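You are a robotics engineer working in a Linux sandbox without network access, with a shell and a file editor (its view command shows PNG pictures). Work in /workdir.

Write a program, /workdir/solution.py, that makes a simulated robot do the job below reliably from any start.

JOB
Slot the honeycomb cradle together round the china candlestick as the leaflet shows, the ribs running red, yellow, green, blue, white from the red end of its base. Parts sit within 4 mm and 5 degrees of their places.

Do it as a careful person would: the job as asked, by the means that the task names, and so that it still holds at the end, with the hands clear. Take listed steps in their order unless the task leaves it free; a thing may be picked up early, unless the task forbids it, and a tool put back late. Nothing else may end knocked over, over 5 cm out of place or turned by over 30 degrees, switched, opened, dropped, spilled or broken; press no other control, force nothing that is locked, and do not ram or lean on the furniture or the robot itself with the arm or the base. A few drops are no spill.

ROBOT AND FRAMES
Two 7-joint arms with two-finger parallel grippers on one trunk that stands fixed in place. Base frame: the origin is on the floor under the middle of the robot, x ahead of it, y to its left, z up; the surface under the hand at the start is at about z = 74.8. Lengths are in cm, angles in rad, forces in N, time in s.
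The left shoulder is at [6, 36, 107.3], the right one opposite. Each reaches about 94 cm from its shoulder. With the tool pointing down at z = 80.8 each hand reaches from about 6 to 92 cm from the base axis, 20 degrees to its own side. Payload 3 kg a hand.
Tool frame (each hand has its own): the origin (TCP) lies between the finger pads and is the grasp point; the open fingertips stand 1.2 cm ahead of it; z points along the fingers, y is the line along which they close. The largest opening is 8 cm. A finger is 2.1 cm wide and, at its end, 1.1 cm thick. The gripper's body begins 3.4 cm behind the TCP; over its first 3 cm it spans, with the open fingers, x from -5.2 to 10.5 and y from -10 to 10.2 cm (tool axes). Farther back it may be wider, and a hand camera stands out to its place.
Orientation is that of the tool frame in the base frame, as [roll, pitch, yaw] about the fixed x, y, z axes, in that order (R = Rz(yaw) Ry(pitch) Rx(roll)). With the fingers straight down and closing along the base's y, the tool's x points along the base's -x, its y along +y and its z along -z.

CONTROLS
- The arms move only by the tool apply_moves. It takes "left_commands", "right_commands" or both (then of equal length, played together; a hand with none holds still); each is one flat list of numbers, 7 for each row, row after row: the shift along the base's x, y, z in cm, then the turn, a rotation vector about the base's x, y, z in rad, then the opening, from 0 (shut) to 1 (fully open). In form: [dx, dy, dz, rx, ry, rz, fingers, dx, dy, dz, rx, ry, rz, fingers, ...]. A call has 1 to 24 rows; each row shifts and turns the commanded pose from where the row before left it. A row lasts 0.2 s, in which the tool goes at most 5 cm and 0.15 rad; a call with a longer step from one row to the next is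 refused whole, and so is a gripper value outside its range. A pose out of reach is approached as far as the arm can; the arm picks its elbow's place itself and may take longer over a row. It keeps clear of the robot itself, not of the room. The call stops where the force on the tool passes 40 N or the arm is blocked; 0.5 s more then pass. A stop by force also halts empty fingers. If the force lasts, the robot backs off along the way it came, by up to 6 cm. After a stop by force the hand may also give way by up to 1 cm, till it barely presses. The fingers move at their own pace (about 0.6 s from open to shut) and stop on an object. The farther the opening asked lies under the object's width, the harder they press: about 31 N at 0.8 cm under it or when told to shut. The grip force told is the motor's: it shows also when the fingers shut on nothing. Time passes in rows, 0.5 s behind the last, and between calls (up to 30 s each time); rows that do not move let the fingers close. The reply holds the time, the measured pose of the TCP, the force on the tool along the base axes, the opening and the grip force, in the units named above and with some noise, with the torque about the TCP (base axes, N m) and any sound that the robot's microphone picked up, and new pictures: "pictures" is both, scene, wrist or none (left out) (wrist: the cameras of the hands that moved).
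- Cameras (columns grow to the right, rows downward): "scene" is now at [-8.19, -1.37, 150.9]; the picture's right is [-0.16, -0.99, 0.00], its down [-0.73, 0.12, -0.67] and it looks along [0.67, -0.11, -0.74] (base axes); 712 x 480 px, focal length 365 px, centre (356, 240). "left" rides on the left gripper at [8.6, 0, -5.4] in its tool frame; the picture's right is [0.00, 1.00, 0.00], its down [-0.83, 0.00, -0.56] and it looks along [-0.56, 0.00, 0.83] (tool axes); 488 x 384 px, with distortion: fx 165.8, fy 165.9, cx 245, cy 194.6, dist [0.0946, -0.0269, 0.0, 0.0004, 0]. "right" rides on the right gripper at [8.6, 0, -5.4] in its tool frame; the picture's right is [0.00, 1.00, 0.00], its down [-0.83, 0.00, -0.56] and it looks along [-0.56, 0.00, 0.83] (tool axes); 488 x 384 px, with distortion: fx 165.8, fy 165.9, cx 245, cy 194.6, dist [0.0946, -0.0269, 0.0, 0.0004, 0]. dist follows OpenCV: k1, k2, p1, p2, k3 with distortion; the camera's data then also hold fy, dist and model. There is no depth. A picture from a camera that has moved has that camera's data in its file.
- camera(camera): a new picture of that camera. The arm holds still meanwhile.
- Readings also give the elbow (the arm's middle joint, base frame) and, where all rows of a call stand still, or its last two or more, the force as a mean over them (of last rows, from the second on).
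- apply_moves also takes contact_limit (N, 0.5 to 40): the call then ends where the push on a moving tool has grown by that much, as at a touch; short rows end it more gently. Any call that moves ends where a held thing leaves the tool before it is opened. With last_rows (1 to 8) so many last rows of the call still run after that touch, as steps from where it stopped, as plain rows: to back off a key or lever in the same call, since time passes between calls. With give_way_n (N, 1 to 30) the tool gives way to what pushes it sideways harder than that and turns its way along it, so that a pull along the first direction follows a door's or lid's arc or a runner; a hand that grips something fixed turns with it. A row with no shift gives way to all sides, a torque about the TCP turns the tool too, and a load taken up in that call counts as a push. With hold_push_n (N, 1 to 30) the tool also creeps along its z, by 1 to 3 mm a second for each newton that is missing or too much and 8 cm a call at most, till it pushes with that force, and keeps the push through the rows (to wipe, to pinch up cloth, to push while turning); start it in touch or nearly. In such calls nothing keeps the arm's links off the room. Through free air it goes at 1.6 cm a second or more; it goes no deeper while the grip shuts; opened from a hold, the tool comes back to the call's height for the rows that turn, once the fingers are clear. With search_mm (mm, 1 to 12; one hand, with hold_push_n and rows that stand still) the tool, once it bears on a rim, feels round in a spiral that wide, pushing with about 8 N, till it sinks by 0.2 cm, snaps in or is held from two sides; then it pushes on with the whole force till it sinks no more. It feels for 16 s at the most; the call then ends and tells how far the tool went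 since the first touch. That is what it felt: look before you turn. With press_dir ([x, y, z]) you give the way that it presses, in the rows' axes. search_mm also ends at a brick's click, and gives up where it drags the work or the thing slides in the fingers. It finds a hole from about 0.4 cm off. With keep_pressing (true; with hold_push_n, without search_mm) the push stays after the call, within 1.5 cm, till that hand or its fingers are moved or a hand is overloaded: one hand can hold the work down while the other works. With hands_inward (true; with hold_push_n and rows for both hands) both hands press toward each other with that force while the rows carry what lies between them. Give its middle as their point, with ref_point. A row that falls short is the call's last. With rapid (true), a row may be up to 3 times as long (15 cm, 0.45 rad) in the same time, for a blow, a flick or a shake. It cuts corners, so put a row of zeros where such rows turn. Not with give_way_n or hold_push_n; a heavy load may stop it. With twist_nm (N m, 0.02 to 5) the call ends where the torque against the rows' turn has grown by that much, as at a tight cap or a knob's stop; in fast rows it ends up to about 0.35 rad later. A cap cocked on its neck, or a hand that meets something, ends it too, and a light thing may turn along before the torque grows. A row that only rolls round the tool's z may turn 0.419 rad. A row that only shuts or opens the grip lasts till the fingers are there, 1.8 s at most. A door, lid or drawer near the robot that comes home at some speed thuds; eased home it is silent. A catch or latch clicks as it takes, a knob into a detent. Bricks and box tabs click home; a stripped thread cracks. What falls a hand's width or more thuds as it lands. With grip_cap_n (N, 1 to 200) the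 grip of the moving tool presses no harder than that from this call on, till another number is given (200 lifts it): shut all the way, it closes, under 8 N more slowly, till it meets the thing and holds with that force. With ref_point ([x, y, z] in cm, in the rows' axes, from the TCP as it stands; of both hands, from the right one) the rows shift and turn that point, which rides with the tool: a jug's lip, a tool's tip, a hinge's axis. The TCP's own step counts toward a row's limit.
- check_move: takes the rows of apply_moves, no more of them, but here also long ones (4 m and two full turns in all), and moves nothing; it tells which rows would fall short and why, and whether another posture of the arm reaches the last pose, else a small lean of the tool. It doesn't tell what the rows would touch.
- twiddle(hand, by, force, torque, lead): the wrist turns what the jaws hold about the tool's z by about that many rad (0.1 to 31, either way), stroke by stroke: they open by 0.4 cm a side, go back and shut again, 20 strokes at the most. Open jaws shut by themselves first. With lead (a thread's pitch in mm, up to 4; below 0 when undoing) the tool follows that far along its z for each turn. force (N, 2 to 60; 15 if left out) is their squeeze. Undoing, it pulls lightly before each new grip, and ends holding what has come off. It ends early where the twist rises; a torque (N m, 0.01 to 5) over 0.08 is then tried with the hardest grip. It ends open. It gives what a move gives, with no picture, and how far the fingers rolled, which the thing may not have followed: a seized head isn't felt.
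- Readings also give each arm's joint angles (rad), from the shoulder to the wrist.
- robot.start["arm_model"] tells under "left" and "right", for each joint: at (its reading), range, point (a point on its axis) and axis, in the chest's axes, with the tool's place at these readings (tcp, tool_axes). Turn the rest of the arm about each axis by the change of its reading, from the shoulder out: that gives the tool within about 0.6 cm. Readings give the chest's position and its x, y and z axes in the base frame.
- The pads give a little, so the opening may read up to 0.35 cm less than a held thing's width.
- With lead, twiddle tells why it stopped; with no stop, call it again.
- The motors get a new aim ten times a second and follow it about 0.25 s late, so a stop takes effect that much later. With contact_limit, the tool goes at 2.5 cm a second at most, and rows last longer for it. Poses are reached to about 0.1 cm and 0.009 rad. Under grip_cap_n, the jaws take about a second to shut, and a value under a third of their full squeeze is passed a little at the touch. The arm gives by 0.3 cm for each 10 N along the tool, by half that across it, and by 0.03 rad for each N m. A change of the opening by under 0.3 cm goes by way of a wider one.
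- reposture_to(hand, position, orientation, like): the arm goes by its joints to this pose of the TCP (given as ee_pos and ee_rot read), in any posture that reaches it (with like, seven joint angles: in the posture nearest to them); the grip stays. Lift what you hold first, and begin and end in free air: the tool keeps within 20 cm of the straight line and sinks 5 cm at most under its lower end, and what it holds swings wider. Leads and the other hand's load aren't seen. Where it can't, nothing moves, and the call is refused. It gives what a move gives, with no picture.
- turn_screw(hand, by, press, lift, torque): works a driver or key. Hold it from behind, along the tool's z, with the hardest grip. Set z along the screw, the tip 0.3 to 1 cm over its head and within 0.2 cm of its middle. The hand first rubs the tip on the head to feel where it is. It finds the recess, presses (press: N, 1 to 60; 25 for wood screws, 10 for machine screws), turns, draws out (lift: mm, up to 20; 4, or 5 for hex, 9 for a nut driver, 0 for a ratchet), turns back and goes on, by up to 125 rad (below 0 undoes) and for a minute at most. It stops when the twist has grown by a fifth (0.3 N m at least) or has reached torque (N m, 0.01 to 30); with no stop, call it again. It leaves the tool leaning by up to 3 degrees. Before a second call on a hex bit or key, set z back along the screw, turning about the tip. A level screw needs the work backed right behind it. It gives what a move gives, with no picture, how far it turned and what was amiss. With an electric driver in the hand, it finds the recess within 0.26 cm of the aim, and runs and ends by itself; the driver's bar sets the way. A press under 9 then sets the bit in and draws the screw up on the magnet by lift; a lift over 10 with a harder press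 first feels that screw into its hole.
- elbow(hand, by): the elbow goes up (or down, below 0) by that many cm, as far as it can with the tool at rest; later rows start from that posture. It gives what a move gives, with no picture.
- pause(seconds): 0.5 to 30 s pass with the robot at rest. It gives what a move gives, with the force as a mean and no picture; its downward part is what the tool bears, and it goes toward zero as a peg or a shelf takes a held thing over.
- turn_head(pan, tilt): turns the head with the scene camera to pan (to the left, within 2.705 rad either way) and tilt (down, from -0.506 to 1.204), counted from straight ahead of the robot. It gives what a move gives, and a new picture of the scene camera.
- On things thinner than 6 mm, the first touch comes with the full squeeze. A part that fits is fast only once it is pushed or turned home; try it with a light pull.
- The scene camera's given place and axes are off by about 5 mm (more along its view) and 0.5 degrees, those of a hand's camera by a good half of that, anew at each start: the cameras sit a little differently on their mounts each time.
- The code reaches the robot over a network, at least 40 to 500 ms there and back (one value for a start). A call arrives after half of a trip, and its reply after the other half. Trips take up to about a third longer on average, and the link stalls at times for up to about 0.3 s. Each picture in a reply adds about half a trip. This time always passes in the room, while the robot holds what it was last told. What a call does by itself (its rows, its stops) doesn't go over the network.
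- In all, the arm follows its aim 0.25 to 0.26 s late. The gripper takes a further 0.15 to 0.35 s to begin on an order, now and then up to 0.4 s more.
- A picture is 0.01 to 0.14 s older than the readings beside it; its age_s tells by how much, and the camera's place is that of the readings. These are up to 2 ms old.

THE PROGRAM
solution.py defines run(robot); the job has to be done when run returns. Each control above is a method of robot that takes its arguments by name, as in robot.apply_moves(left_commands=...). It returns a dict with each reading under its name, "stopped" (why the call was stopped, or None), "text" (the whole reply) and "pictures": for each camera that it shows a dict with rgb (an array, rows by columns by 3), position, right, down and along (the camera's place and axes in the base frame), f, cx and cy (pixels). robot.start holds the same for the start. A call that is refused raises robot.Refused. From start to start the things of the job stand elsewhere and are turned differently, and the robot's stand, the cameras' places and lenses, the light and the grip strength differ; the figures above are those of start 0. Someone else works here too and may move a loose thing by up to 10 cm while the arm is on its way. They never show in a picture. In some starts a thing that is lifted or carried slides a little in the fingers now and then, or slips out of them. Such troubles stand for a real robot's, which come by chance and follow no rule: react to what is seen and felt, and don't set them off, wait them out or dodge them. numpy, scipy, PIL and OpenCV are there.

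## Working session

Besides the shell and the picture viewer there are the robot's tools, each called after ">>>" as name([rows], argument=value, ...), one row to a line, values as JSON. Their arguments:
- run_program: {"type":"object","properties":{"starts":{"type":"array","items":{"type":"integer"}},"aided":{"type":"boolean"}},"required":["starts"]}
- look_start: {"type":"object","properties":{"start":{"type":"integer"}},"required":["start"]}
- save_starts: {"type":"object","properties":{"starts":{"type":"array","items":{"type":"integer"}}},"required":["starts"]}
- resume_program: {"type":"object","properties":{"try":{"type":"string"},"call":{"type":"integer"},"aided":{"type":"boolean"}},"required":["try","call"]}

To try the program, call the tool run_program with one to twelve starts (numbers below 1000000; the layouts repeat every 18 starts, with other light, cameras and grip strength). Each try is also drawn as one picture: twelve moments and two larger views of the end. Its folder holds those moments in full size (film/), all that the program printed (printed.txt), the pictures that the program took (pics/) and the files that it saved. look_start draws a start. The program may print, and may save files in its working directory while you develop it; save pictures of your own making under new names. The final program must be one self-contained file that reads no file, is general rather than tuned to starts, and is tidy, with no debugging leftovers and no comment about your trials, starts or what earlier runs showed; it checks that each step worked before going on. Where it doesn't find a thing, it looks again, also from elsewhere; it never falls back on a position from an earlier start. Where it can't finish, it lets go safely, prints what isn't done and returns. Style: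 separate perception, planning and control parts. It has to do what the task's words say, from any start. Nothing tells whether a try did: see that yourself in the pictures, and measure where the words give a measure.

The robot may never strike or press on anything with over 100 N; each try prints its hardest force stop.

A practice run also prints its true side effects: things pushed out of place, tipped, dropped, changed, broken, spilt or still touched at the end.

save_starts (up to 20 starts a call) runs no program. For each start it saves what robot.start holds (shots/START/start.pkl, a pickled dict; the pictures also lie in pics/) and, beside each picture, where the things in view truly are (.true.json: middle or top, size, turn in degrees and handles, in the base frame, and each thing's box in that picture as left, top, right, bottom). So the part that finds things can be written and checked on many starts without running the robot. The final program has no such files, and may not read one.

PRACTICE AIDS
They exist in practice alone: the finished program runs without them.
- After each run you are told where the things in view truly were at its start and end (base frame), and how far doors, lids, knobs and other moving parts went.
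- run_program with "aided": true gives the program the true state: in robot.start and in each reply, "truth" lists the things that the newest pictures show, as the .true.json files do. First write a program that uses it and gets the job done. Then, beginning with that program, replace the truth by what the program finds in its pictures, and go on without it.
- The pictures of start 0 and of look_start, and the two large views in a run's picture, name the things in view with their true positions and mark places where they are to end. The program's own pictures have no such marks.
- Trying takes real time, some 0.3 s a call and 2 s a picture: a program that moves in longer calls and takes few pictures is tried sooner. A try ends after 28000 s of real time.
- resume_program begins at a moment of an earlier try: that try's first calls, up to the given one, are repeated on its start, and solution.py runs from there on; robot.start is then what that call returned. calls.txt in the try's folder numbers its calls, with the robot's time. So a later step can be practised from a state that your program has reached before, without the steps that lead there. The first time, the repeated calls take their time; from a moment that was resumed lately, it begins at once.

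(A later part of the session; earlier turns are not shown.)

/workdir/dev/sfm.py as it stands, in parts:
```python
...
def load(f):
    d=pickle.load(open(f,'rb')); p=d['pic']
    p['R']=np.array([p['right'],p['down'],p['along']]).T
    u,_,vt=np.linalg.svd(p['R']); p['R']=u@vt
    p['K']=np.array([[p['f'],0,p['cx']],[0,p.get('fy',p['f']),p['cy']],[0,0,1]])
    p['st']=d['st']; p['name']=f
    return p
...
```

>>> run_program(starts=[2,3,5,6,9,10,11,12,13,16], aided=true)

```text
start 2: the program ran to its end; ended at 712 s after 544 calls; force stops 0; side effects: none; picture: runs/008_start2/film.png
truly, at the start (base frame, cm): slotted side wall middle [80.6, 16.5, 79.4], turned -90.0 degrees; slotted top rail middle [74.4, 16.5, 76.6], turned -90.0 degrees; slotted side wall middle [83.7, 16.5, 79.4], turned -90.0 degrees; slotted top rail middle [77.5, 16.5, 76.6], turned -90.0 degrees; red-taped lower rib middle [61.5, 15.7, 77.3], turned 0.0 degrees; yellow-taped lower rib middle [61.5, 25.6, 77.3], turned 0.0 degrees; green-taped lower rib middle [61.5, 12.4, 77.3], turned 0.0 degrees; blue-taped lower rib middle [61.5, 22.3, 77.3], turned 0.0 degrees; white-taped lower rib middle [61.5, 19.0, 77.3], turned 0.0 degrees; red-taped upper rib middle [61.5, -34.7, 77.4], turned 0.0 degrees; yellow-taped upper rib middle [61.5, -44.6, 77.4], turned 0.0 degrees; green-taped upper rib middle [61.5, -38.0, 77.4], turned 0.0 degrees; blue-taped upper rib middle [61.5, -31.4, 77.4], turned 0.0 degrees; white-taped upper rib middle [61.5, -41.3, 77.4], turned 0.0 degrees; china candlestick middle [76.5, -36.7, 78.3], turned -9.0 degrees; cradle base middle [63.3, -9.5, 76.3], turned -90.0 degrees
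truly, at the end (base frame, cm): slotted side wall middle [68.4, -9.5, 80.9], turned -90.0 degrees; slotted top rail middle [66.1, -9.5, 86.1], turned -90.0 degrees; slotted side wall middle [58.4, -9.5, 80.9], turned -90.0 degrees; slotted top rail middle [60.5, -9.5, 86.1], turned -90.0 degrees; red-taped lower rib middle [63.3, -0.5, 78.8], turned 0.0 degrees; yellow-taped lower rib middle [63.4, -5.0, 78.8], turned 0.0 degrees; green-taped lower rib middle [63.4, -9.5, 78.8], turned 0.0 degrees; blue-taped lower rib middle [63.4, -14.0, 78.8], turned 0.0 degrees; white-taped lower rib middle [63.4, -18.5, 78.8], turned 0.0 degrees; red-taped upper rib middle [63.3, -0.5, 83.9], turned 0.0 degrees; yellow-taped upper rib middle [63.3, -5.0, 83.9], turned 0.0 degrees; green-taped upper rib middle [63.3, -9.5, 83.9], turned 0.0 degrees; blue-taped upper rib middle [63.3, -14.0, 83.9], turned 0.0 degrees; white-taped upper rib middle [63.3, -18.5, 83.9], turned 0.0 degrees; china candlestick middle [63.4, -9.7, 81.2], turned -176.0 degrees
[] 15

start 3: the program ran to its end; ended at 701 s after 561 calls; force stops 0; side effects: none; picture: runs/008_start3/film.png
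truly, at the start (base frame, cm): slotted side wall middle [75.5, 26.5, 79.4], turned -90.0 degrees; slotted top rail middle [74.5, 0.7, 75.8], turned 74.0 degrees; slotted side wall middle [78.6, 26.5, 79.4], turned -90.0 degrees; slotted top rail middle [60.9, 39.9, 75.8], turned -174.0 degrees; red-taped lower rib middle [56.5, 25.7, 77.3], turned 0.0 degrees; yellow-taped lower rib middle [56.5, 35.6, 77.3], turned 0.0 degrees; green-taped lower rib middle [56.5, 22.4, 77.3], turned 0.0 degrees; blue-taped lower rib middle [56.5, 32.3, 77.3], turned 0.0 degrees; white-taped lower rib middle [56.5, 29.0, 77.3], turned 0.0 degrees; red-taped upper rib middle [56.5, -24.7, 77.4], turned 0.0 degrees; yellow-taped upper rib middle [56.5, -34.6, 77.4], turned 0.0 degrees; green-taped upper rib middle [56.5, -28.0, 77.4], turned 0.0 degrees; blue-taped upper rib middle [56.5, -21.4, 77.4], turned 0.0 degrees; white-taped upper rib middle [56.5, -31.3, 77.4], turned 0.0 degrees; china candlestick middle [71.5, -26.7, 78.3], turned -9.0 degrees; cradle base middle [58.3, 0.5, 76.3], turned -90.0 degrees
truly, at the end (base frame, cm): slotted side wall middle [63.3, 0.6, 80.9], turned -90.0 degrees; slotted top rail middle [74.5, 0.7, 75.8], turned 74.0 degrees; slotted side wall middle [53.4, 0.6, 80.9], turned -90.0 degrees; slotted top rail middle [61.1, 0.7, 86.1], turned 90.0 degrees; red-taped lower rib middle [58.3, 9.6, 78.8], turned 0.0 degrees; yellow-taped lower rib middle [58.3, 5.1, 78.8], turned 0.0 degrees; green-taped lower rib middle [58.3, 0.6, 78.8], turned 0.0 degrees; blue-taped lower rib middle [58.3, -3.9, 78.8], turned 0.0 degrees; white-taped lower rib middle [58.3, -8.4, 78.8], turned 0.0 degrees; red-taped upper rib middle [58.4, 9.6, 83.9],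 turned 0.0 degrees; yellow-taped upper rib middle [58.4, 5.1, 83.9], turned 0.0 degrees; green-taped upper rib middle [58.4, 0.6, 83.9], turned 0.0 degrees; blue-taped upper rib middle [58.3, -3.9, 83.9], turned 0.0 degrees; white-taped upper rib middle [58.3, -8.4, 83.9], turned 0.0 degrees; china candlestick middle [58.3, 0.4, 81.2], turned -3.0 degrees
[('top rail', 99)] 15

start 5: the program ran to its end; ended at 773 s after 590 calls; force stops 0; side effects: none; picture: runs/008_start5/film.png
truly, at the start (base frame, cm): slotted side wall middle [75.6, 16.5, 79.4], turned -90.0 degrees; slotted top rail middle [69.4, 16.5, 76.6], turned -90.0 degrees; slotted side wall middle [78.7, 16.5, 79.4], turned -90.0 degrees; slotted top rail middle [72.5, 16.5, 76.6], turned -90.0 degrees; red-taped lower rib middle [56.5, 15.7, 77.3], turned 0.0 degrees; yellow-taped lower rib middle [56.5, 25.6, 77.3], turned 0.0 degrees; green-taped lower rib middle [56.5, 12.4, 77.3], turned 0.0 degrees; blue-taped lower rib middle [56.5, 22.3, 77.3], turned 0.0 degrees; white-taped lower rib middle [56.5, 19.0, 77.3], turned 0.0 degrees; red-taped upper rib middle [56.5, -34.7, 77.4], turned 0.0 degrees; yellow-taped upper rib middle [56.5, -44.6, 77.4], turned 0.0 degrees; green-taped upper rib middle [56.5, -38.0, 77.4], turned 0.0 degrees; blue-taped upper rib middle [56.5, -31.4, 77.4], turned 0.0 degrees; white-taped upper rib middle [56.5, -41.3, 77.4], turned 0.0 degrees; china candlestick middle [71.5, -36.7, 78.3], turned -9.0 degrees; cradle base middle [58.3, -9.5, 76.3], turned -90.0 degrees
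truly, at the end (base frame, cm): slotted side wall middle [63.3, -9.5, 80.9], turned -90.0 degrees; slotted top rail middle [61.1, -9.5, 86.1], turned -90.0 degrees; slotted side wall middle [53.3, -9.5, 80.9], turned -90.0 degrees; slotted top rail middle [55.5, -9.5, 86.1], turned 90.0 degrees; red-taped lower rib middle [58.2, -0.5, 78.8], turned 0.0 degrees; yellow-taped lower rib middle [58.2, -5.0, 78.8], turned 0.0 degrees; green-taped lower rib middle [58.2, -9.5, 78.8], turned 0.0 degrees; blue-taped lower rib middle [58.3, -14.0, 78.8], turned 0.0 degrees; white-taped lower rib middle [58.2, -18.5, 78.8], turned 0.0 degrees; red-taped upper rib middle [58.3, -0.5, 83.9], turned 0.0 degrees; yellow-taped upper rib middle [58.3, -5.0, 83.9], turned 0.0 degrees; green-taped upper rib middle [58.3, -9.5, 83.9], turned 0.0 degrees; blue-taped upper rib middle [58.3, -14.0, 83.9], turned 0.0 degrees; white-taped upper rib middle [58.3, -18.5, 83.9], turned 0.0 degrees; china candlestick middle [58.2, -9.9, 81.3], turned -4.0 degrees
[('candlestick', 0.61)] 15

start 6: the program ran to its end; ended at 903 s after 525 calls; force stops 0; side effects: none; picture: runs/008_start6/film.png
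truly, at the start (base frame, cm): slotted side wall middle [80.5, 26.5, 79.4], turned -90.0 degrees; slotted top rail middle [74.3, 26.5, 76.6], turned -90.0 degrees; slotted side wall middle [83.6, 26.5, 79.4], turned -90.0 degrees; slotted top rail middle [78.8, -0.1, 75.8], turned -91.0 degrees; red-taped lower rib middle [61.5, 25.7, 77.3], turned 0.0 degrees; yellow-taped lower rib middle [61.5, 35.6, 77.3], turned 0.0 degrees; green-taped lower rib middle [61.5, 22.4, 77.3], turned 0.0 degrees; blue-taped lower rib middle [61.5, 32.3, 77.3], turned 0.0 degrees; white-taped lower rib middle [61.5, 29.0, 77.3], turned 0.0 degrees; red-taped upper rib middle [61.5, -24.7, 77.4], turned 0.0 degrees; yellow-taped upper rib middle [61.5, -34.6, 77.4], turned 0.0 degrees; green-taped upper rib middle [61.5, -28.0, 77.4], turned 0.0 degrees; blue-taped upper rib middle [61.5, -21.4, 77.4], turned 0.0 degrees; white-taped upper rib middle [61.5, -31.3, 77.4], turned 0.0 degrees; china candlestick middle [76.5, -26.7, 78.3], turned -9.0 degrees; cradle base middle [63.3, 0.5, 76.3], turned -90.0 degrees
truly, at the end (base frame, cm): slotted side wall middle [68.2, 0.5, 80.9], turned -90.0 degrees; slotted top rail middle [66.1, 0.5, 86.1], turned -90.0 degrees; slotted side wall middle [58.2, 0.5, 80.9], turned -90.0 degrees; slotted top rail middle [78.8, -0.1, 75.8], turned -91.0 degrees; red-taped lower rib middle [63.2, 9.5, 78.8], turned 0.0 degrees; yellow-taped lower rib middle [63.2, 5.0, 78.8], turned 0.0 degrees; green-taped lower rib middle [63.2, 0.5, 78.8], turned 0.0 degrees; blue-taped lower rib middle [63.2, -4.0, 78.8], turned 0.0 degrees; white-taped lower rib middle [63.2, -8.5, 78.8], turned 0.0 degrees; red-taped upper rib middle [63.3, 9.5, 83.9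], turned 0.0 degrees; yellow-taped upper rib middle [63.3, 5.0, 83.9], turned 0.0 degrees; green-taped upper rib middle [63.3, 0.5, 83.9], turned 0.0 degrees; blue-taped upper rib middle [63.3, -4.0, 83.9], turned 0.0 degrees; white-taped upper rib middle [63.3, -8.5, 83.9], turned 0.0 degrees; china candlestick middle [63.2, 0.2, 81.3], turned -9.0 degrees
[('candlestick', 0.4), ('top rail', 99)] 15

start 9: the program ran to its end; ended at 721 s after 558 calls; force stops 0; side effects: none; picture: runs/008_start9/film.png
truly, at the start (base frame, cm): slotted side wall middle [85.5, 16.5, 79.4], turned -90.0 degrees; slotted top rail middle [79.3, 16.5, 76.6], turned -90.0 degrees; slotted side wall middle [88.6, 16.5, 79.4], turned -90.0 degrees; slotted top rail middle [82.4, 16.5, 76.6], turned -90.0 degrees; red-taped lower rib middle [66.5, 15.7, 77.3], turned 0.0 degrees; yellow-taped lower rib middle [66.5, 25.6, 77.3], turned 0.0 degrees; green-taped lower rib middle [66.5, 12.4, 77.3], turned 0.0 degrees; blue-taped lower rib middle [66.5, 22.3, 77.3], turned 0.0 degrees; white-taped lower rib middle [66.5, 19.0, 77.3], turned 0.0 degrees; red-taped upper rib middle [66.5, -34.7, 77.4], turned 0.0 degrees; yellow-taped upper rib middle [66.5, -44.6, 77.4], turned 0.0 degrees; green-taped upper rib middle [66.5, -38.0, 77.4], turned 0.0 degrees; blue-taped upper rib middle [66.5, -31.4, 77.4], turned 0.0 degrees; white-taped upper rib middle [66.5, -41.3, 77.4], turned 0.0 degrees; china candlestick middle [81.5, -36.7, 78.3], turned -9.0 degrees; cradle base middle [68.3, -9.5, 76.3], turned -90.0 degrees
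truly, at the end (base frame, cm): slotted side wall middle [73.3, -9.5, 80.9], turned -90.0 degrees; slotted top rail middle [71.0, -9.5, 86.1], turned -90.0 degrees; slotted side wall middle [63.3, -9.5, 80.9], turned -90.0 degrees; slotted top rail middle [65.4, -9.5, 86.1], turned -90.0 degrees; red-taped lower rib middle [68.3, -0.5, 78.8], turned 0.0 degrees; yellow-taped lower rib middle [68.3, -5.0, 78.8], turned 0.0 degrees; green-taped lower rib middle [68.3, -9.5, 78.8], turned 0.0 degrees; blue-taped lower rib middle [68.3, -14.0, 78.8], turned 0.0 degrees; white-taped lower rib middle [68.3, -18.5, 78.8], turned 0.0 degrees; red-taped upper rib middle [68.2, -0.5, 83.9], turned 0.0 degrees; yellow-taped upper rib middle [68.3, -5.0, 83.9], turned 0.0 degrees; green-taped upper rib middle [68.2, -9.5, 83.9], turned 0.0 degrees; blue-taped upper rib middle [68.3, -14.0, 83.9], turned 0.0 degrees; white-taped upper rib middle [68.3, -18.5, 83.9], turned 0.0 degrees; china candlestick middle [68.3, -9.7, 81.2], turned -2.0 degrees
[] 15

start 10: the program ran to its end; ended at 828 s after 549 calls; force stops 0; side effects: none; picture: runs/008_start10/film.png
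truly, at the start (base frame, cm): slotted side wall middle [80.5, 26.5, 79.4], turned -90.0 degrees; slotted top rail middle [74.3, 26.5, 76.6], turned -90.0 degrees; slotted side wall middle [83.6, 26.5, 79.4], turned -90.0 degrees; slotted top rail middle [77.4, 26.5, 76.6], turned -90.0 degrees; red-taped lower rib middle [61.5, 25.7, 77.3], turned 0.0 degrees; yellow-taped lower rib middle [61.5, 35.6, 77.3], turned 0.0 degrees; green-taped lower rib middle [61.5, 22.4, 77.3], turned 0.0 degrees; blue-taped lower rib middle [61.5, 32.3, 77.3], turned 0.0 degrees; white-taped lower rib middle [61.5, 29.0, 77.3], turned 0.0 degrees; red-taped upper rib middle [61.5, -24.7, 77.4], turned 0.0 degrees; yellow-taped upper rib middle [61.5, -34.6, 77.4], turned 0.0 degrees; green-taped upper rib middle [61.5, -28.0, 77.4], turned 0.0 degrees; blue-taped upper rib middle [61.5, -21.4, 77.4], turned 0.0 degrees; white-taped upper rib middle [61.5, -31.3, 77.4], turned 0.0 degrees; china candlestick middle [76.5, -26.7, 78.3], turned -9.0 degrees; cradle base middle [63.3, 0.5, 76.3], turned -90.0 degrees
truly, at the end (base frame, cm): slotted side wall middle [68.3, 0.5, 80.9], turned -90.0 degrees; slotted top rail middle [66.1, 0.5, 86.1], turned -90.0 degrees; slotted side wall middle [58.3, 0.6, 80.9], turned -90.0 degrees; slotted top rail middle [60.6, 0.6, 86.1], turned -90.0 degrees; red-taped lower rib middle [63.3, 9.6, 78.8], turned 0.0 degrees; yellow-taped lower rib middle [63.4, 5.1, 78.8], turned 0.0 degrees; green-taped lower rib middle [63.3, 0.6, 78.8], turned 0.0 degrees; blue-taped lower rib middle [63.3, -4.0, 78.8], turned 0.0 degrees; white-taped lower rib middle [63.3, -8.4, 78.8], turned 0.0 degrees; red-taped upper rib middle [63.4, 9.5, 83.9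], turned 0.0 degrees; yellow-taped upper rib middle [63.3, 5.1, 83.9], turned 0.0 degrees; green-taped upper rib middle [63.3, 0.5, 83.9], turned 0.0 degrees; blue-taped upper rib middle [63.3, -4.0, 83.9], turned 0.0 degrees; white-taped upper rib middle [63.3, -8.5, 83.9], turned 0.0 degrees; china candlestick middle [63.3, 0.2, 81.3], turned -12.0 degrees
[('candlestick', 0.6)] 15

start 11: the program ran to its end; ended at 935 s after 569 calls; force stops 0; side effects: none; picture: runs/008_start11/film.png
truly, at the start (base frame, cm): slotted side wall middle [60.5, 26.5, 79.4], turned -90.0 degrees; slotted top rail middle [54.3, 26.5, 76.6], turned -90.0 degrees; slotted side wall middle [63.6, 26.5, 79.4], turned -90.0 degrees; slotted top rail middle [77.9, 22.5, 75.8], turned 91.0 degrees; red-taped lower rib middle [41.5, 25.7, 77.3], turned 0.0 degrees; yellow-taped lower rib middle [41.5, 35.6, 77.3], turned 0.0 degrees; green-taped lower rib middle [41.5, 22.4, 77.3], turned 0.0 degrees; blue-taped lower rib middle [41.5, 32.3, 77.3], turned 0.0 degrees; white-taped lower rib middle [41.5, 29.0, 77.3], turned 0.0 degrees; red-taped upper rib middle [41.5, -24.7, 77.4], turned 0.0 degrees; yellow-taped upper rib middle [41.5, -34.6, 77.4], turned 0.0 degrees; green-taped upper rib middle [41.5, -28.0, 77.4], turned 0.0 degrees; blue-taped upper rib middle [41.5, -21.4, 77.4], turned 0.0 degrees; white-taped upper rib middle [41.5, -31.3, 77.4], turned 0.0 degrees; china candlestick middle [56.5, -26.7, 78.3], turned -9.0 degrees; leaflet middle [75.4, -16.7, 87.3], turned -84.0 degrees
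truly, at the end (base frame, cm): slotted side wall middle [48.3, 0.6, 80.9], turned -90.0 degrees; slotted top rail middle [46.0, 0.7, 86.1], turned -90.0 degrees; slotted side wall middle [38.3, 0.6, 80.9], turned -90.0 degrees; slotted top rail middle [77.9, 22.5, 75.8], turned 91.0 degrees; red-taped lower rib middle [43.3, 9.6, 78.8], turned 0.0 degrees; yellow-taped lower rib middle [41.5, 35.6, 77.3], turned 0.0 degrees; green-taped lower rib middle [43.3, 0.6, 78.8], turned 0.0 degrees; blue-taped lower rib middle [43.3, -3.9, 78.8], turned 0.0 degrees; white-taped lower rib middle [43.3, -8.4, 78.8], turned 0.0 degrees; red-taped upper rib middle [43.2, 9.6, 83.9], turned 0.0 degrees; yellow-taped upper rib middle [43.3, 5.1, 83.8], turned 0.0 degrees; green-taped upper rib middle [43.3, 0.6, 83.9], turned 0.0 degrees; blue-taped upper rib middle [43.3, -3.9, 83.9], turned 0.0 degrees; white-taped upper rib middle [43.2, -8.4, 83.9], turned 0.0 degrees; china candlestick middle [43.3, 0.1, 81.2], turned -36.0 degrees; microfibre cloth middle [69.5, 71.2, 96.7]
[('yellow lower rib', 99), ('candlestick', 0.5), ('top rail', 99)] 15

start 12: the program ran to its end; ended at 683 s after 544 calls; force stops 0; side effects: none; picture: runs/008_start12/film.png
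truly, at the start (base frame, cm): slotted side wall middle [85.5, 16.5, 79.4], turned -90.0 degrees; slotted top rail middle [79.3, 16.5, 76.6], turned -90.0 degrees; slotted side wall middle [88.6, 16.5, 79.4], turned -90.0 degrees; slotted top rail middle [82.4, 16.5, 76.6], turned -90.0 degrees; red-taped lower rib middle [66.5, 15.7, 77.3], turned 0.0 degrees; yellow-taped lower rib middle [66.5, 25.6, 77.3], turned 0.0 degrees; green-taped lower rib middle [66.5, 12.4, 77.3], turned 0.0 degrees; blue-taped lower rib middle [66.5, 22.3, 77.3], turned 0.0 degrees; white-taped lower rib middle [66.5, 19.0, 77.3], turned 0.0 degrees; red-taped upper rib middle [66.5, -34.7, 77.4], turned 0.0 degrees; yellow-taped upper rib middle [66.5, -44.6, 77.4], turned 0.0 degrees; green-taped upper rib middle [66.5, -38.0, 77.4], turned 0.0 degrees; blue-taped upper rib middle [66.5, -31.4, 77.4], turned 0.0 degrees; white-taped upper rib middle [66.5, -41.3, 77.4], turned 0.0 degrees; china candlestick middle [81.5, -36.7, 78.3], turned -9.0 degrees; cradle base middle [68.3, -9.5, 76.3], turned -90.0 degrees
truly, at the end (base frame, cm): slotted side wall middle [73.3, -9.5, 80.9], turned -90.0 degrees; slotted top rail middle [71.1, -9.5, 86.1], turned -90.0 degrees; slotted side wall middle [63.3, -9.5, 80.9], turned -90.0 degrees; slotted top rail middle [65.5, -9.5, 86.1], turned -90.0 degrees; red-taped lower rib middle [68.3, -0.5, 78.8], turned 0.0 degrees; yellow-taped lower rib middle [68.3, -5.0, 78.8], turned 0.0 degrees; green-taped lower rib middle [68.3, -9.5, 78.8], turned 0.0 degrees; blue-taped lower rib middle [68.3, -14.0, 78.8], turned 0.0 degrees; white-taped lower rib middle [68.3, -18.5, 78.8], turned 0.0 degrees; red-taped upper rib middle [68.3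, -0.5, 83.9], turned 0.0 degrees; yellow-taped upper rib middle [68.3, -5.0, 83.9], turned 0.0 degrees; green-taped upper rib middle [68.3, -9.5, 83.9], turned 0.0 degrees; blue-taped upper rib middle [68.3, -14.0, 83.9], turned 0.0 degrees; white-taped upper rib middle [68.3, -18.5, 83.9], turned 0.0 degrees; china candlestick middle [68.3, -9.7, 81.2], turned -2.0 degrees
[] 15

start 13: the program ran to its end; ended at 974 s after 596 calls; force stops 0; side effects: none; picture: runs/008_start13/film.png
truly, at the start (base frame, cm): slotted side wall middle [75.6, 16.5, 79.4], turned -90.0 degrees; slotted top rail middle [69.4, 16.5, 76.6], turned -90.0 degrees; slotted side wall middle [78.7, 16.5, 79.4], turned -90.0 degrees; slotted top rail middle [72.5, 16.5, 76.6], turned -90.0 degrees; red-taped lower rib middle [56.5, 15.7, 77.3], turned 0.0 degrees; yellow-taped lower rib middle [56.5, 25.6, 77.3], turned 0.0 degrees; green-taped lower rib middle [56.5, 12.4, 77.3], turned 0.0 degrees; blue-taped lower rib middle [56.5, 22.3, 77.3], turned 0.0 degrees; white-taped lower rib middle [56.5, 19.0, 77.3], turned 0.0 degrees; red-taped upper rib middle [56.5, -34.7, 77.4], turned 0.0 degrees; yellow-taped upper rib middle [56.5, -44.6, 77.4], turned 0.0 degrees; green-taped upper rib middle [56.5, -38.0, 77.4], turned 0.0 degrees; blue-taped upper rib middle [56.5, -31.4, 77.4], turned 0.0 degrees; white-taped upper rib middle [56.5, -41.3, 77.4], turned 0.0 degrees; china candlestick middle [71.5, -36.7, 78.3], turned -9.0 degrees; cradle base middle [58.3, -9.5, 76.3], turned -90.0 degrees
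truly, at the end (base frame, cm): slotted side wall middle [63.3, -9.6, 80.9], turned -90.0 degrees; slotted top rail middle [61.2, -9.5, 86.1], turned -90.0 degrees; slotted side wall middle [53.3, -9.6, 80.9], turned -90.0 degrees; slotted top rail middle [55.5, -9.6, 86.1], turned 90.0 degrees; red-taped lower rib middle [58.3, -0.5, 78.8], turned 0.0 degrees; yellow-taped lower rib middle [58.3, -5.0, 78.8], turned 0.0 degrees; green-taped lower rib middle [58.3, -9.5, 78.8], turned 0.0 degrees; blue-taped lower rib middle [58.3, -14.1, 78.8], turned 0.0 degrees; white-taped lower rib middle [58.3, -18.5, 78.8], turned 0.0 degrees; red-taped upper rib middle [58.3, -0.5, 83.9], turned 0.0 degrees; yellow-taped upper rib middle [58.4, -5.1, 83.9], turned 0.0 degrees; green-taped upper rib middle [58.4, -9.5, 83.9], turned 0.0 degrees; blue-taped upper rib middle [58.3, -14.1, 83.9], turned 0.0 degrees; white-taped upper rib middle [58.4, -18.5, 83.9], turned 0.0 degrees; china candlestick middle [58.3, -9.7, 81.2], turned -2.0 degrees
[] 15

start 16: the program ran to its end; ended at 882 s after 862 calls; force stops 0; side effects: cr upper blue on the floor; cr upper green is still touched; picture: runs/008_start16/film.png
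truly, at the start (base frame, cm): slotted side wall middle [85.5, 26.5, 79.4], turned -90.0 degrees; slotted top rail middle [79.3, 26.5, 76.6], turned -90.0 degrees; slotted side wall middle [88.6, 26.5, 79.4], turned -90.0 degrees; slotted top rail middle [82.4, 26.5, 76.6], turned -90.0 degrees; red-taped lower rib middle [66.5, 25.7, 77.3], turned 0.0 degrees; yellow-taped lower rib middle [66.5, 35.6, 77.3], turned 0.0 degrees; green-taped lower rib middle [66.5, 22.4, 77.3], turned 0.0 degrees; blue-taped lower rib middle [66.5, 32.3, 77.3], turned 0.0 degrees; white-taped lower rib middle [66.5, 29.0, 77.3], turned 0.0 degrees; red-taped upper rib middle [66.5, -24.7, 77.4], turned 0.0 degrees; yellow-taped upper rib middle [66.5, -34.6, 77.4], turned 0.0 degrees; green-taped upper rib middle [66.5, -28.0, 77.4], turned 0.0 degrees; blue-taped upper rib middle [66.5, -21.4, 77.4], turned 0.0 degrees; white-taped upper rib middle [66.5, -31.3, 77.4], turned 0.0 degrees; china candlestick middle [81.5, -26.7, 78.3], turned -9.0 degrees; cradle base middle [68.3, 0.5, 76.3], turned -90.0 degrees
truly, at the end (base frame, cm): slotted side wall middle [73.7, -9.5, 81.9], turned -97.0 degrees; slotted top rail middle [83.8, -3.5, 74.5], turned -85.0 degrees; slotted side wall middle [63.7, -8.2, 81.7], turned -97.0 degrees; slotted top rail middle [65.0, 1.1, 88.3], turned -96.0 degrees; red-taped lower rib middle [69.8, 0.0, 79.2], turned -7.0 degrees; yellow-taped lower rib middle [69.3, -4.6, 79.5], turned -7.0 degrees; green-taped lower rib middle [68.7, -9.0, 79.7], turned -7.0 degrees; blue-taped lower rib middle [68.1, -13.5, 80.0], turned -7.0 degrees; white-taped lower rib middle [67.6, -17.9, 80.2], turned -7.0 degrees; red-taped upper rib middle [67.3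, 0.6, 85.6], turned -7.0 degrees; yellow-taped upper rib middle [69.3, -4.3, 84.6], turned -7.0 degrees; green-taped upper rib middle [68.6, -8.7, 84.8], turned -7.0 degrees; blue-taped upper rib middle [36.2, -25.8, 0.5], turned -120.0 degrees; white-taped upper rib middle [66.5, -31.3, 77.4], turned 0.0 degrees; china candlestick middle [68.7, -9.1, 82.2], turned -25.0 degrees; cradle base middle [68.8, -9.2, 77.3], turned -97.0 degrees
[('candlestick', 0.61), ('blue upper rib', 91.98), ('white upper rib', 99), ('top rail', 55), ('top rail', 77), ('top rail', 2.32)] 16
```

```bash
cd /workdir; sed -n '/===== green upper/,/===== white upper/p' runs/008_start16/dev.txt | grep -v "check " | cut -c1-230 | head -90
```

```text
===== green upper rib
   before green upper rib off [0. 0. 0.] yaw 0.0 0 tilt 0 z [74.8, 80.0] 
   plan right of 296 at [0.   0.   4.95] z [ 0.  0. -1.] yaw 0 0 lean [0. 0.] [0. 0.] cost 3.8 stretch 52.7 63.4
  #375 543.5 r inspect n9 [58.69, -24.1, 84.68] F [-0.24, -0.58, -0.24] [-0.01, -0.02, -0.01] w 8.0 0.0 q [ 2.2 -2.2  0.  -0.8] 
  #378 545.9 r inspect n5 [58.87, -31.89, 84.7] F [0.16, -0.35, 0.03] [0.01, 0.0, 0.01] w 8.0 0.2 q [ 2.2 -2.5  0.  -0.6] 
   inspect green upper rib off [0. 0. 0.] yaw 0.0 0 tilt 0 z [74.8, 80.0] 
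  #381 553.0 r pre n24 [66.56, -28.08, 84.38] F [-0.3, 0.5, -0.5] [0.01, 0.01, 0.02] w 1.76 0.0 q [ 2.   0.2  0.7 -0. ] 
  #382 554.1 r pre n2 [66.64, -27.96, 82.75] F [0.5, 0.1, -0.2] [0.02, 0.03, -0.01] w 1.76 0.1 q [ 2.   0.3  0.6 -0. ] 
  #383 555.7 r pre n4 [66.49, -27.99, 82.79] F [-0.04, 0.15, 0.12] [-0.01, -0.01, -0.01] w 1.76 0.0 q [ 2.   0.3  0.6 -0. ] 
   pre green upper rib off [0. 0. 0.] yaw 0.0 0 tilt 0 z [74.8, 80.0] 
  #385 558.1 r down n7 [66.45, -28.03, 79.77] F [-0.9, 0.8, -0.6] [0.01, 0.02, 0.03] w 1.76 0.1 q [ 2.   0.3  0.6 -0.1] 
   left 0.06
  #386 559.9 r grip n3 [66.45, -28.04, 79.79] F [-0.09, 0.04, 0.26] [0.03, -0.01, -0.02] w 0.93 40.2 q [ 2.   0.3  0.6 -0.1] 
   held green upper rib off [ 0.05  0.04 -0.04] yaw 0.0 0 tilt 1 z [74.8, 80.0] 
  #388 561.9 r lift n5 [66.47, -28.03, 82.34] F [-0.7, 0.5, -0.7] [0.02, 0.05, -0.02] w 0.93 40.5 q [ 2.   0.3  0.6 -0. ] 
   lift left 0.05
   lifted green upper rib off [0.03 0.03 0.01] yaw 0.0 0 tilt 1 z [77.4, 82.6] 
  #391 566.3 r carry n14 [68.4, 0.48, 92.04] F [0.75, 0.65, -0.32] [-0.08, 0.03, -0.01] w 0.93 39.6 q [1.4 0.2 1.  0.4] 
  #392 567.8 r carry n4 [68.28, 0.4, 92.05] F [0.19, -0.06, -0.1] [-0.02, 0.01, -0.01] w 0.93 40.0 q [1.4 0.2 1.  0.4] 
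  #393 569.4 r carry n4 [68.28, 0.52, 92.05] F [-0.09, 0.32, -0.53] [-0.01, 0.03, -0.02] w 0.93 39.8 q [1.4 0.2 1.  0.4] 
   hover green upper rib off [ 0.02  0.07 -0.  ] yaw 0.0 0 tilt 1 z [87.0, 92.3] 
  #395 573.7 r insert n16 [68.29, 0.62, 86.31] F [0.0, -0.4, 5.6] [-0.03, 0.07, 0.0] w 0.93 39.5 q [1.5 0.2 0.9 0.4] 
   above seat 0.06
   in green upper rib off [ 0.01 -0.03 -0.06] yaw 0.0 0 tilt 1 z [81.3, 86.5] 
  #397 576.1 r release n3 [68.28, 0.61, 86.32] F [0.15, 0.11, 0.34] [0.0, 0.04, 0.01] w 1.83 0.0 q [1.5 0.2 0.9 0.4] 
  #398 578.1 r clear n6 [68.16, 0.55, 92.79] F [-0.2, 0.6, -0.8] [0.0, -0.01, -0.01] w 1.83 0.1 q [1.4 0.2 1.  0.4] 
  #400 584.5 r verify n24 [60.83, 4.48, 91.18] F [-0.8, 0.2, -0.6] [-0.01, -0.03, 0.01] w 7.99 0.1 q [ 1.9 -1.   0.4 -1.6] 
  #401 585.6 r verify n2 [60.84, 4.46, 91.16] F [0.02, -0.16, -0.08] [0.01, 0.02, -0.02] w 7.99 0.0 q [ 1.9 -1.   0.4 -1.6] 
  #404 588.0 r verify n5 [60.6, -3.56, 91.2] F [-0.23, -0.42, -0.12] [0.01, -0.01, 0.01] w 7.99 0.0 q [ 2.1 -1.1  0.3 -1.6] 
   RESULT green upper rib off [0.  0.1 0. ] yaw 0.0 0 tilt 0 z [81.3, 86.5] 
===== blue upper rib
   before blue upper rib off [0. 0. 0.] yaw 0.0 0 tilt 0 z [74.8, 80.0] 
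   plan right of 361 at [-7.25  0.    4.4 ] z [ 0.37  0.   -0.93] yaw 180 180 lean [0. 0.] [0. 0.] cost 5.2 stretch 41.3 49.0
  #408 594.9 r inspect n7 [58.99, -17.46, 84.83] F [-0.2, -0.67, -0.16] [-0.01, 0.04, -0.01] w 7.99 0.0 q [ 2.2 -1.9  0.1 -0.9] 
  #411 597.3 r inspect n5 [58.83, -25.3, 84.63] F [-0.1, -0.4, -0.17] [0.0, 0.02, -0.01] w 7.99 0.0 q [ 2.2 -2.3  0.  -0.7] 
   inspect blue upper rib off [0. 0. 0.] yaw 0.0 0 tilt 0 z [74.8, 80.0] 
  #414 600.9 r pre n5 [59.28, -21.36, 82.21] F [-0.1, 0.8, 0.2] [-0.02, 0.0, 0.0] w 1.83 0.0 q [ 2.  -2.  -0.5 -0.7] 
  #415 602.4 r pre n4 [59.27, -21.37, 82.2] F [-0.19, -0.01, 0.14] [-0.01, 0.01, 0.0] w 1.83 0.0 q [ 2.  -2.  -0.5 -0.7] 
  #416 603.8 r pre n3 [59.26, -21.39, 82.2] F [0.26, -0.22, -0.19] [0.01, 0.02, -0.03] w 1.83 0.1 q [ 2.  -2.  -0.5 -0.7] 
   pre blue upper rib off [0. 0. 0.] yaw 0.0 0 tilt 0 z [74.8, 80.0] 
  #418 606.3 r down n7 [59.32, -21.31, 79.17] F [0.1, -0.1, 0.1] [0.01, -0.01, -0.01] w 1.83 0.1 q [ 2.  -1.9 -0.4 -0.8] 
   left 0.12
  #419 608.0 r grip n3 [59.32, -21.32, 79.17] F [-0.03, 0.16, 0.02] [0.01, -0.01, -0.01] w 0.9 40.5 q [ 2.  -1.9 -0.4 -0.8] 
   held blue upper rib off [-0.07  0.03  0.02] yaw 0.0 0 tilt 0 z [74.8, 80.0] 
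  #421 610.4 r lift n5 [59.39, -21.31, 81.66] F [0.1, 0.8, 0.6] [0.02, 0.0, -0.04] w 0.9 39.7 q [ 2.  -2.  -0.4 -0.7] 
   lift left 0.07
   lifted blue upper rib off [-0.04 -0.08  0.03] yaw 0.0 0 tilt 0 z [77.3, 82.5] 
NO CARRY
  #424 614.3 r carry n22 [60.4, -11.95, 88.31] F [-2.6, -28.8, 9.3] [-0.65, -0.08, -0.86] w 1.0 39.7 q [ 1.6 -2.8 -0.6  0.3] 
  #425 615.2 r carry n11 [60.44, -11.63, 88.66] F [-3.0, -29.5, 10.3] [-0.67, -0.2, -0.83] w 1.07 40.3 q [ 1.6 -2.8 -0.6  0.3] 
   hover blue upper rib off [-0.12 -0.78 -0.01] yaw -7.0 -2 tilt 6 z [84.2, 89.9] !!!
  #427 617.5 r insert n21 [60.18, -9.66, 88.05] F [0.7, -0.6, 0.1] [0.01, -0.02, 0.03] w 0.03 29.1 q [ 1.6 -2.9 -0.6  0.4] heard: thud stopped in row 6 (right hand): the force on the tool changed by as much as was asked; the comma
   above seat 2.35
  #428 618.5 r insert n16 [60.17, -9.64, 88.06] F [0.3, 0.2, -0.9] [0.0, -0.02, -0.01] w 0.03 29.4 q [ 1.6 -2.9 -0.6  0.4] heard: thud, thud
   above seat 2.36
  #429 619.4 r insert n16 [60.17, -9.64, 88.05] F [0.1, 0.1, 0.0] [0.01, 0.02, 0.02] w 0.03 29.5 q [ 1.6 -2.9 -0.6  0.4] 
   above seat 2.35
  #430 620.3 r insert n16 [60.17, -9.64, 88.06] F [0.1, 0.0, -0.3] [-0.01, -0.03, 0.02] w 0.03 28.8 q [ 1.6 -2.9 -0.6  0.4] 
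   above seat 2.36
   in blue upper rib off [-31.25 -15.99 -85.88] yaw -120.0 -1 tilt 90 z [0.0, 1.0] !!!
  #432 622.2 r release n3 [60.17, -9.64, 88.06] F [-0.02, -0.02, -0.05] [-0.02, -0.02, 0.01] w 0.98 0.0 q [ 1.6 -2.9 -0.6  0.4] 
  #433 623.2 r clear n6 [60.17, -9.64, 88.06] F [0.9, 0.8, -0.3] [0.01, 0.01, -0.01] w 0.98 0.1 q [ 1.6 -2.9 -0.6  0.4] 
   NO VIEW
   NO VIEW
   RESULT blue upper rib off [-32.1 -21.8 -83.4] yaw -120.0 0 tilt 90 z [0.0, 1.0] !!!
===== white upper rib
```

```bash
cd /workdir && for s in 2 3 5 6 9 10 11 12 13 16; do echo "## $s grip $(grep -m1 ' grip n3' runs/008_start$s/dev.txt | sed 's/.* w //;s/ q.*//')"; sed -n '/===== candlestick/,/===== red upper/p' runs/008_start$s/dev.txt | grep -E "^   (held|lifted|hover|in |RESULT|above)" | sed 's/candlestick off//;s/yaw.*tilt/tilt/' | tr '\n' '|' | sed 's/  */ /g'; echo;  done
```

```text
## 2 grip 0.96 25.0
 held [ 0.03 -0. 0.12] tilt 90 z [75.4, 81.2] | lifted [-0.01 -0.03 0.09] tilt 90 z [77.9, 83.7] | hover [0. 0. 0.07] tilt 89 z [87.1, 93.2] | above seat 1.3| in [-0.06 0. 0.1 ] tilt 89 z [79.6, 85.8] | RESULT [ 0.1 -0.2 -0.1] tilt 90 z [78.3, 84.2] |
## 3 grip 0.92 26.4
 held [-0.02 -0.08 0.05] tilt 90 z [75.4, 81.2] | lifted [ 0.02 -0.07 0.06] tilt 90 z [78.0, 83.8] | hover [-0.03 -0.1 0.07] tilt 90 z [87.0, 92.9] | above seat 3.29| in [ 0.04 -0. 0.01] tilt 89 z [81.6, 87.7] | RESULT [ 0. -0.1 -0.1] tilt 90 z [78.2, 84.2] |
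## 5 grip 0.9 40.5
 held [0.03 0.06 0.02] tilt 90 z [75.4, 81.2] | lifted [ 0.05 0.21 -0.02] tilt 87 z [77.2, 84.3] | hover [ 0.05 0.25 -0. ] tilt 87 z [86.4, 93.5] !!!| above seat 3.28| in [0.01 0.31 0.02] tilt 86 z [81.0, 88.1] !!!| RESULT [-0.1 -0.6 0. ] tilt 89 z [78.0, 84.5] !!!|
## 6 grip 0.92 30.0
 held [-0.02 -0.02 0.04] tilt 90 z [75.4, 81.2] | lifted [-0. -0.02 0.05] tilt 90 z [77.9, 83.8] | hover [-0.01 0.04 0.05] tilt 89 z [86.9, 93.1] | above seat 3.24| in [-0.04 0.06 0.06] tilt 89 z [81.4, 87.7] | RESULT [ 0. -0.4 0. ] tilt 90 z [78.2, 84.3] !!!|
## 9 grip 0.95 26.3
 held [ 0.02 -0.07 0.11] tilt 90 z [75.4, 81.2] | lifted [-0.03 0. 0.1 ] tilt 90 z [77.8, 83.6] | hover [ 0.02 -0.01 0.13] tilt 89 z [87.1, 93.3] | above seat 3.29| in [0.04 0.01 0.11] tilt 89 z [81.6, 87.8] | RESULT [ 0. -0.1 0. ] tilt 90 z [78.3, 84.2] |
## 10 grip 0.93 33.4
 held [-0.02 -0.06 -0.02] tilt 90 z [75.4, 81.2] | lifted [-0.01 -0.03 -0.06] tilt 90 z [77.8, 83.6] | hover [ 0.01 -0.01 0.02] tilt 89 z [87.0, 93.1] | above seat 3.27| in [ 0.04 0.01 -0.07] tilt 89 z [81.4, 87.6] | RESULT [ 0. -0.6 0. ] tilt 89 z [78.2, 84.4] !!!|
## 11 grip 0.91 27.7
 held [0.02 0.17 0.09] tilt 90 z [75.4, 81.2] | lifted [-0.06 0.22 0.06] tilt 90 z [78.0, 83.8] | hover [0.02 0.34 0.08] tilt 78 z [84.9, 95.3] !!!| above seat 1.31| in [-0.02 0.38 0.09] tilt 81 z [78.1, 87.3] !!!| RESULT [ 0. -0.5 0. ] tilt 89 z [78.2, 84.3] !!!|
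## 12 grip 0.9 39.9
 held [-0.07 -0.03 0.03] tilt 90 z [75.4, 81.2] | lifted [ 0.02 0.03 -0.04] tilt 90 z [77.8, 83.7] | hover [-0.05 0.01 0.02] tilt 90 z [87.0, 93.0] | above seat 1.29| in [-0.01 0.06 0.01] tilt 89 z [79.6, 85.6] | RESULT [ 0. -0.1 -0.1] tilt 90 z [78.3, 84.2] |
## 13 grip 0.92 43.1
 held [-0. -0.06 -0.03] tilt 90 z [75.4, 81.2] | lifted [ 0.01 -0.06 -0.03] tilt 90 z [77.8, 83.7] | hover [-0.03 -0.09 -0.05] tilt 89 z [86.8, 93.0] | above seat 3.29| in [-0.06 -0.05 0.01] tilt 89 z [81.4, 87.7] | RESULT [-0.1 -0.2 -0.1] tilt 90 z [78.2, 84.3] |
## 16 grip 0.91 39.5
 held [-0.01 -0.03 0. ] tilt 90 z [75.4, 81.2] | lifted [-0.04 -0.02 -0.01] tilt 90 z [77.9, 83.7] | hover [-0.06 -0.02 0.02] tilt 90 z [87.1, 93.0] | above seat 1.3| in [-0.05 -0.03 -0. ] tilt 89 z [79.6, 85.6] | RESULT [ 0.1 -0.6 0. ] tilt 89 z [78.3, 84.3] !!!|
```

```bash
cd /workdir && for s in 2 3 5 6 9 10 11 12 13 16; do sed -n '/===== candlestick/,/===== red upper/p' runs/008_start$s/dev.txt | grep -E " (insert|release) " | cut -c1-150 | tail -2; done; grep -h -E "NO |check" runs/008_start{2,3,5,6,9,10,11,12,13}/dev.txt | sed 's/[0-9.]\+/N/g' | cut -c1-150 | sort | uniq -c | sort -rn | head -20; python3 - <<'E'
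import pickle,numpy as np
s=pickle.load(open('shots/0/start.pkl','rb'))
for k,v in s['arm_model']['left'].items(): print(k,v)
E
```

```text
  #304 393.2 r insert n23 [63.36, -9.7, 83.1] F [0.0, 0.0, -2.0] [-0.07, 0.02, 0.0] w 4.52 25.0 q [ 1.9 -0.4  0.7 -0.9] stopped in row 21 (right hand)
  #306 395.0 r release n3 [63.37, -9.7, 83.11] F [-0.03, -0.03, -0.24] [-0.01, 0.01, -0.02] w 4.93 0.0 q [ 1.9 -0.4  0.7 -0.9] 
  #334 383.8 r insert n23 [58.26, 0.3, 85.09] F [-0.8, -0.4, -2.0] [-0.09, 0.04, -0.01] w 4.55 26.5 q [ 1.9 -0.2  0.7 -0.8] stopped in row 16 (right h
  #336 385.3 r release n3 [58.26, 0.3, 85.09] F [-0.14, -0.25, -0.4] [-0.02, -0.01, 0.02] w 5.04 0.0 q [ 1.9 -0.2  0.7 -0.8] 
  #301 383.5 r insert n23 [58.39, -9.71, 85.08] F [-1.0, 0.8, -1.6] [-0.08, -0.03, -0.04] w 4.39 37.6 q [ 2.1 -0.4  0.7 -0.8] stopped in row 16 (right
  #303 385.2 r release n3 [58.34, -9.67, 85.12] F [-0.05, 0.08, 0.17] [0.02, 0.06, 0.02] w 4.83 0.1 q [ 2.1 -0.4  0.7 -0.8] 
  #308 517.7 r insert n23 [63.34, 0.44, 85.04] F [-0.3, 0.3, -2.7] [-0.09, 0.04, 0.04] w 4.53 30.0 q [ 1.7 -0.3  0.8 -0.8] stopped in row 16 (right ha
  #310 520.3 r release n3 [63.34, 0.45, 85.09] F [-0.21, 0.36, -0.37] [-0.01, 0.04, 0.03] w 5.01 0.2 q [ 1.7 -0.3  0.8 -0.8] 
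  #309 390.3 r insert n23 [68.26, -9.71, 85.09] F [1.1, 0.2, -2.2] [-0.06, 0.0, -0.03] w 4.51 25.9 q [ 1.7 -0.3  0.8 -1. ] stopped in row 16 (right ha
  #311 392.1 r release n3 [68.27, -9.71, 85.09] F [0.13, -0.06, -0.42] [-0.01, 0.0, 0.0] w 4.93 0.1 q [ 1.7 -0.3  0.8 -1. ] 
  #301 442.1 r insert n23 [63.36, 0.39, 85.07] F [-0.5, -0.8, -1.4] [-0.04, -0.06, 0.02] w 4.54 33.1 q [ 1.7 -0.3  0.8 -0.8] stopped in row 17 (right 
  #303 444.1 r release n3 [63.39, 0.46, 85.11] F [0.04, 0.33, 0.65] [-0.03, 0.08, -0.04] w 5.03 0.0 q [ 1.7 -0.3  0.8 -0.8] 
  #332 482.1 r insert n23 [43.32, 0.32, 83.11] F [0.0, -0.2, -2.3] [-0.08, 0.02, -0.01] w 4.4 26.2 q [ 2.3  0.8  0.7 -1.4] stops so far: 2 stopped in 
  #334 484.3 r release n3 [43.43, 0.32, 83.13] F [-0.15, 0.14, -0.19] [0.0, -0.01, 0.02] w 4.83 0.0 q [ 2.3  0.8  0.7 -1.4] stops so far: 2
  #307 376.8 r insert n23 [68.31, -9.66, 83.09] F [-0.2, -0.7, -2.3] [-0.09, 0.0, -0.02] w 4.48 40.6 q [ 1.7 -0.3  0.8 -1. ] stopped in row 21 (right 
  #309 378.2 r release n3 [68.31, -9.66, 83.09] F [-0.04, -0.09, -0.38] [-0.02, 0.03, 0.0] w 4.91 0.1 q [ 1.7 -0.3  0.8 -1. ] 
  #302 484.6 r insert n23 [58.36, -9.85, 85.09] F [0.7, -0.6, -1.0] [-0.07, -0.07, -0.02] w 4.54 43.0 q [ 2.1 -0.4  0.7 -0.8] stopped in row 16 (right
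  #304 487.2 r release n3 [58.29, -9.79, 85.1] F [0.05, 0.14, 0.4] [0.03, 0.05, 0.0] w 5.0 0.1 q [ 2.1 -0.4  0.7 -0.8] 
  #298 423.5 r insert n23 [68.35, 0.33, 83.1] F [0.1, -0.4, -1.4] [-0.08, 0.11, 0.01] w 4.51 40.2 q [ 1.4 -0.2  0.9 -0.9] stopped in row 22 (right han
  #300 425.3 r release n3 [68.35, 0.33, 83.11] F [0.14, -0.13, -0.47] [0.02, -0.04, 0.02] w 4.9 0.2 q [ 1.4 -0.2  0.9 -0.9] 
     35    check left hand would fall short: row N, N, N, N, N, N, N, N, N (row N: joint N, N at its end (N is at the shoulder); short by N cm and N rad; anot
     19    check right hand would fall short: row N, N (row N: the arm would meet the other arm; short by N cm and N rad; another posture of the arm reaches t
     18    check left hand would fall short: row N, N (row N: joint N, N at its end (N is at the shoulder); short by N cm and N rad; another posture of the ar
     13    check left hand would fall short: row N, N, N (row N: joint N, N at its end (N is at the shoulder); short by N cm and N rad; another posture of the
     11    check right hand would fall short: row N, N, N, N, N, N, N, N (row N: the arm would meet the other arm; short by N cm and N rad; another posture of
      6 NO PRE
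      6    check right hand would fall short: row N, N (row N: joint N, N at its end (N is at the shoulder); short by N cm and N rad; another posture of the a
      6    check right hand would fall short: row N (row N: the arm would meet the other arm; short by N cm and N rad; another posture of the arm reaches the 
      5    check right hand would fall short: row N, N, N, N, N, N (row N: the arm would meet the other arm; short by N cm and N rad; another posture of the a
      4 NO PLAN N
      4    check left hand would fall short: row N, N, N, N, N, N, N, N (row N: joint N, N at its end (N is at the shoulder); short by N cm and N rad; another
      4    check left hand would fall short: row N, N (row N: the arm would meet the other arm; short by N cm and N rad; no clear posture reaches the last pos
      3    check left hand would fall short: row N, N, N, N, N (row N: joint N, N at its end (N is at the shoulder); short by N cm and N rad; another posture 
      3    check left hand would fall short: row N, N, N, N (row N: joint N, N at its end (N is at the shoulder); short by N cm and N rad; another posture of 
      3    check left hand would fall short: row N (row N: joint N, N at its end (N is at the shoulder); short by N cm and N rad; another posture of the arm r
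      3    check left hand would fall short: row N (row N: joint N at its end (N is at the shoulder); short by N cm and N rad; another posture of the arm reac
      2    check left hand would fall short: row N, N, N, N, N, N (row N: joint N at its end (N is at the shoulder); short by N cm and N rad; another posture 
      1    check right hand would fall short: row N, N, N, N, N, N, N, N, N, N, N (row N: joint N, N, N at its end (N is at the shoulder); short by N cm and N
      1    check right hand would fall short: row N, N, N, N, N, N, N, N, N, N (row N: the arm would meet the other arm; short by N cm and N rad; no clear pos
      1    check right hand would fall short: row N, N (row N: joint N, N, N at its end (N is at the shoulder); short by N cm and N rad; another posture of th
at [0.20979, -0.04328, 0.09163, 2.07956, 0.00436, 1.10497, 0.29967]
range [[-2.86234, 2.86234], [-1.72788, 1.72788], [-2.86234, 2.86234], [0.10472, 3.03687], [-2.86234, 2.86234], [-0.57596, 3.12414], [-3.64774, 2.07694]]
point [[6.0, 36.0, 0.0], [6.0, 36.0, 0.0], [4.66, 36.28, 31.57], [12.54, 33.84, 31.93], [48.85, 22.59, 22.05], [48.85, 22.59, 22.05], [57.26, 20.0, 11.35]]
axis [[0.0, 0.0, -1.0], [0.2082, 0.9781, 0.0], [0.0423, -0.009, -0.9991], [0.2967, 0.955, 0.004], [-0.8538, 0.2634, 0.4491], [0.2949, 0.9555, 0.0001], [-0.0002, 0.0, 1.0]]
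slides [False, False, False, False, False, False, False]
tcp [57.26, 20.0, 1.35]
tool_axes [[-1.0, -0.0004, -0.0002], [-0.0004, 1.0, 0.0], [0.0002, 0.0, -1.0]]
```

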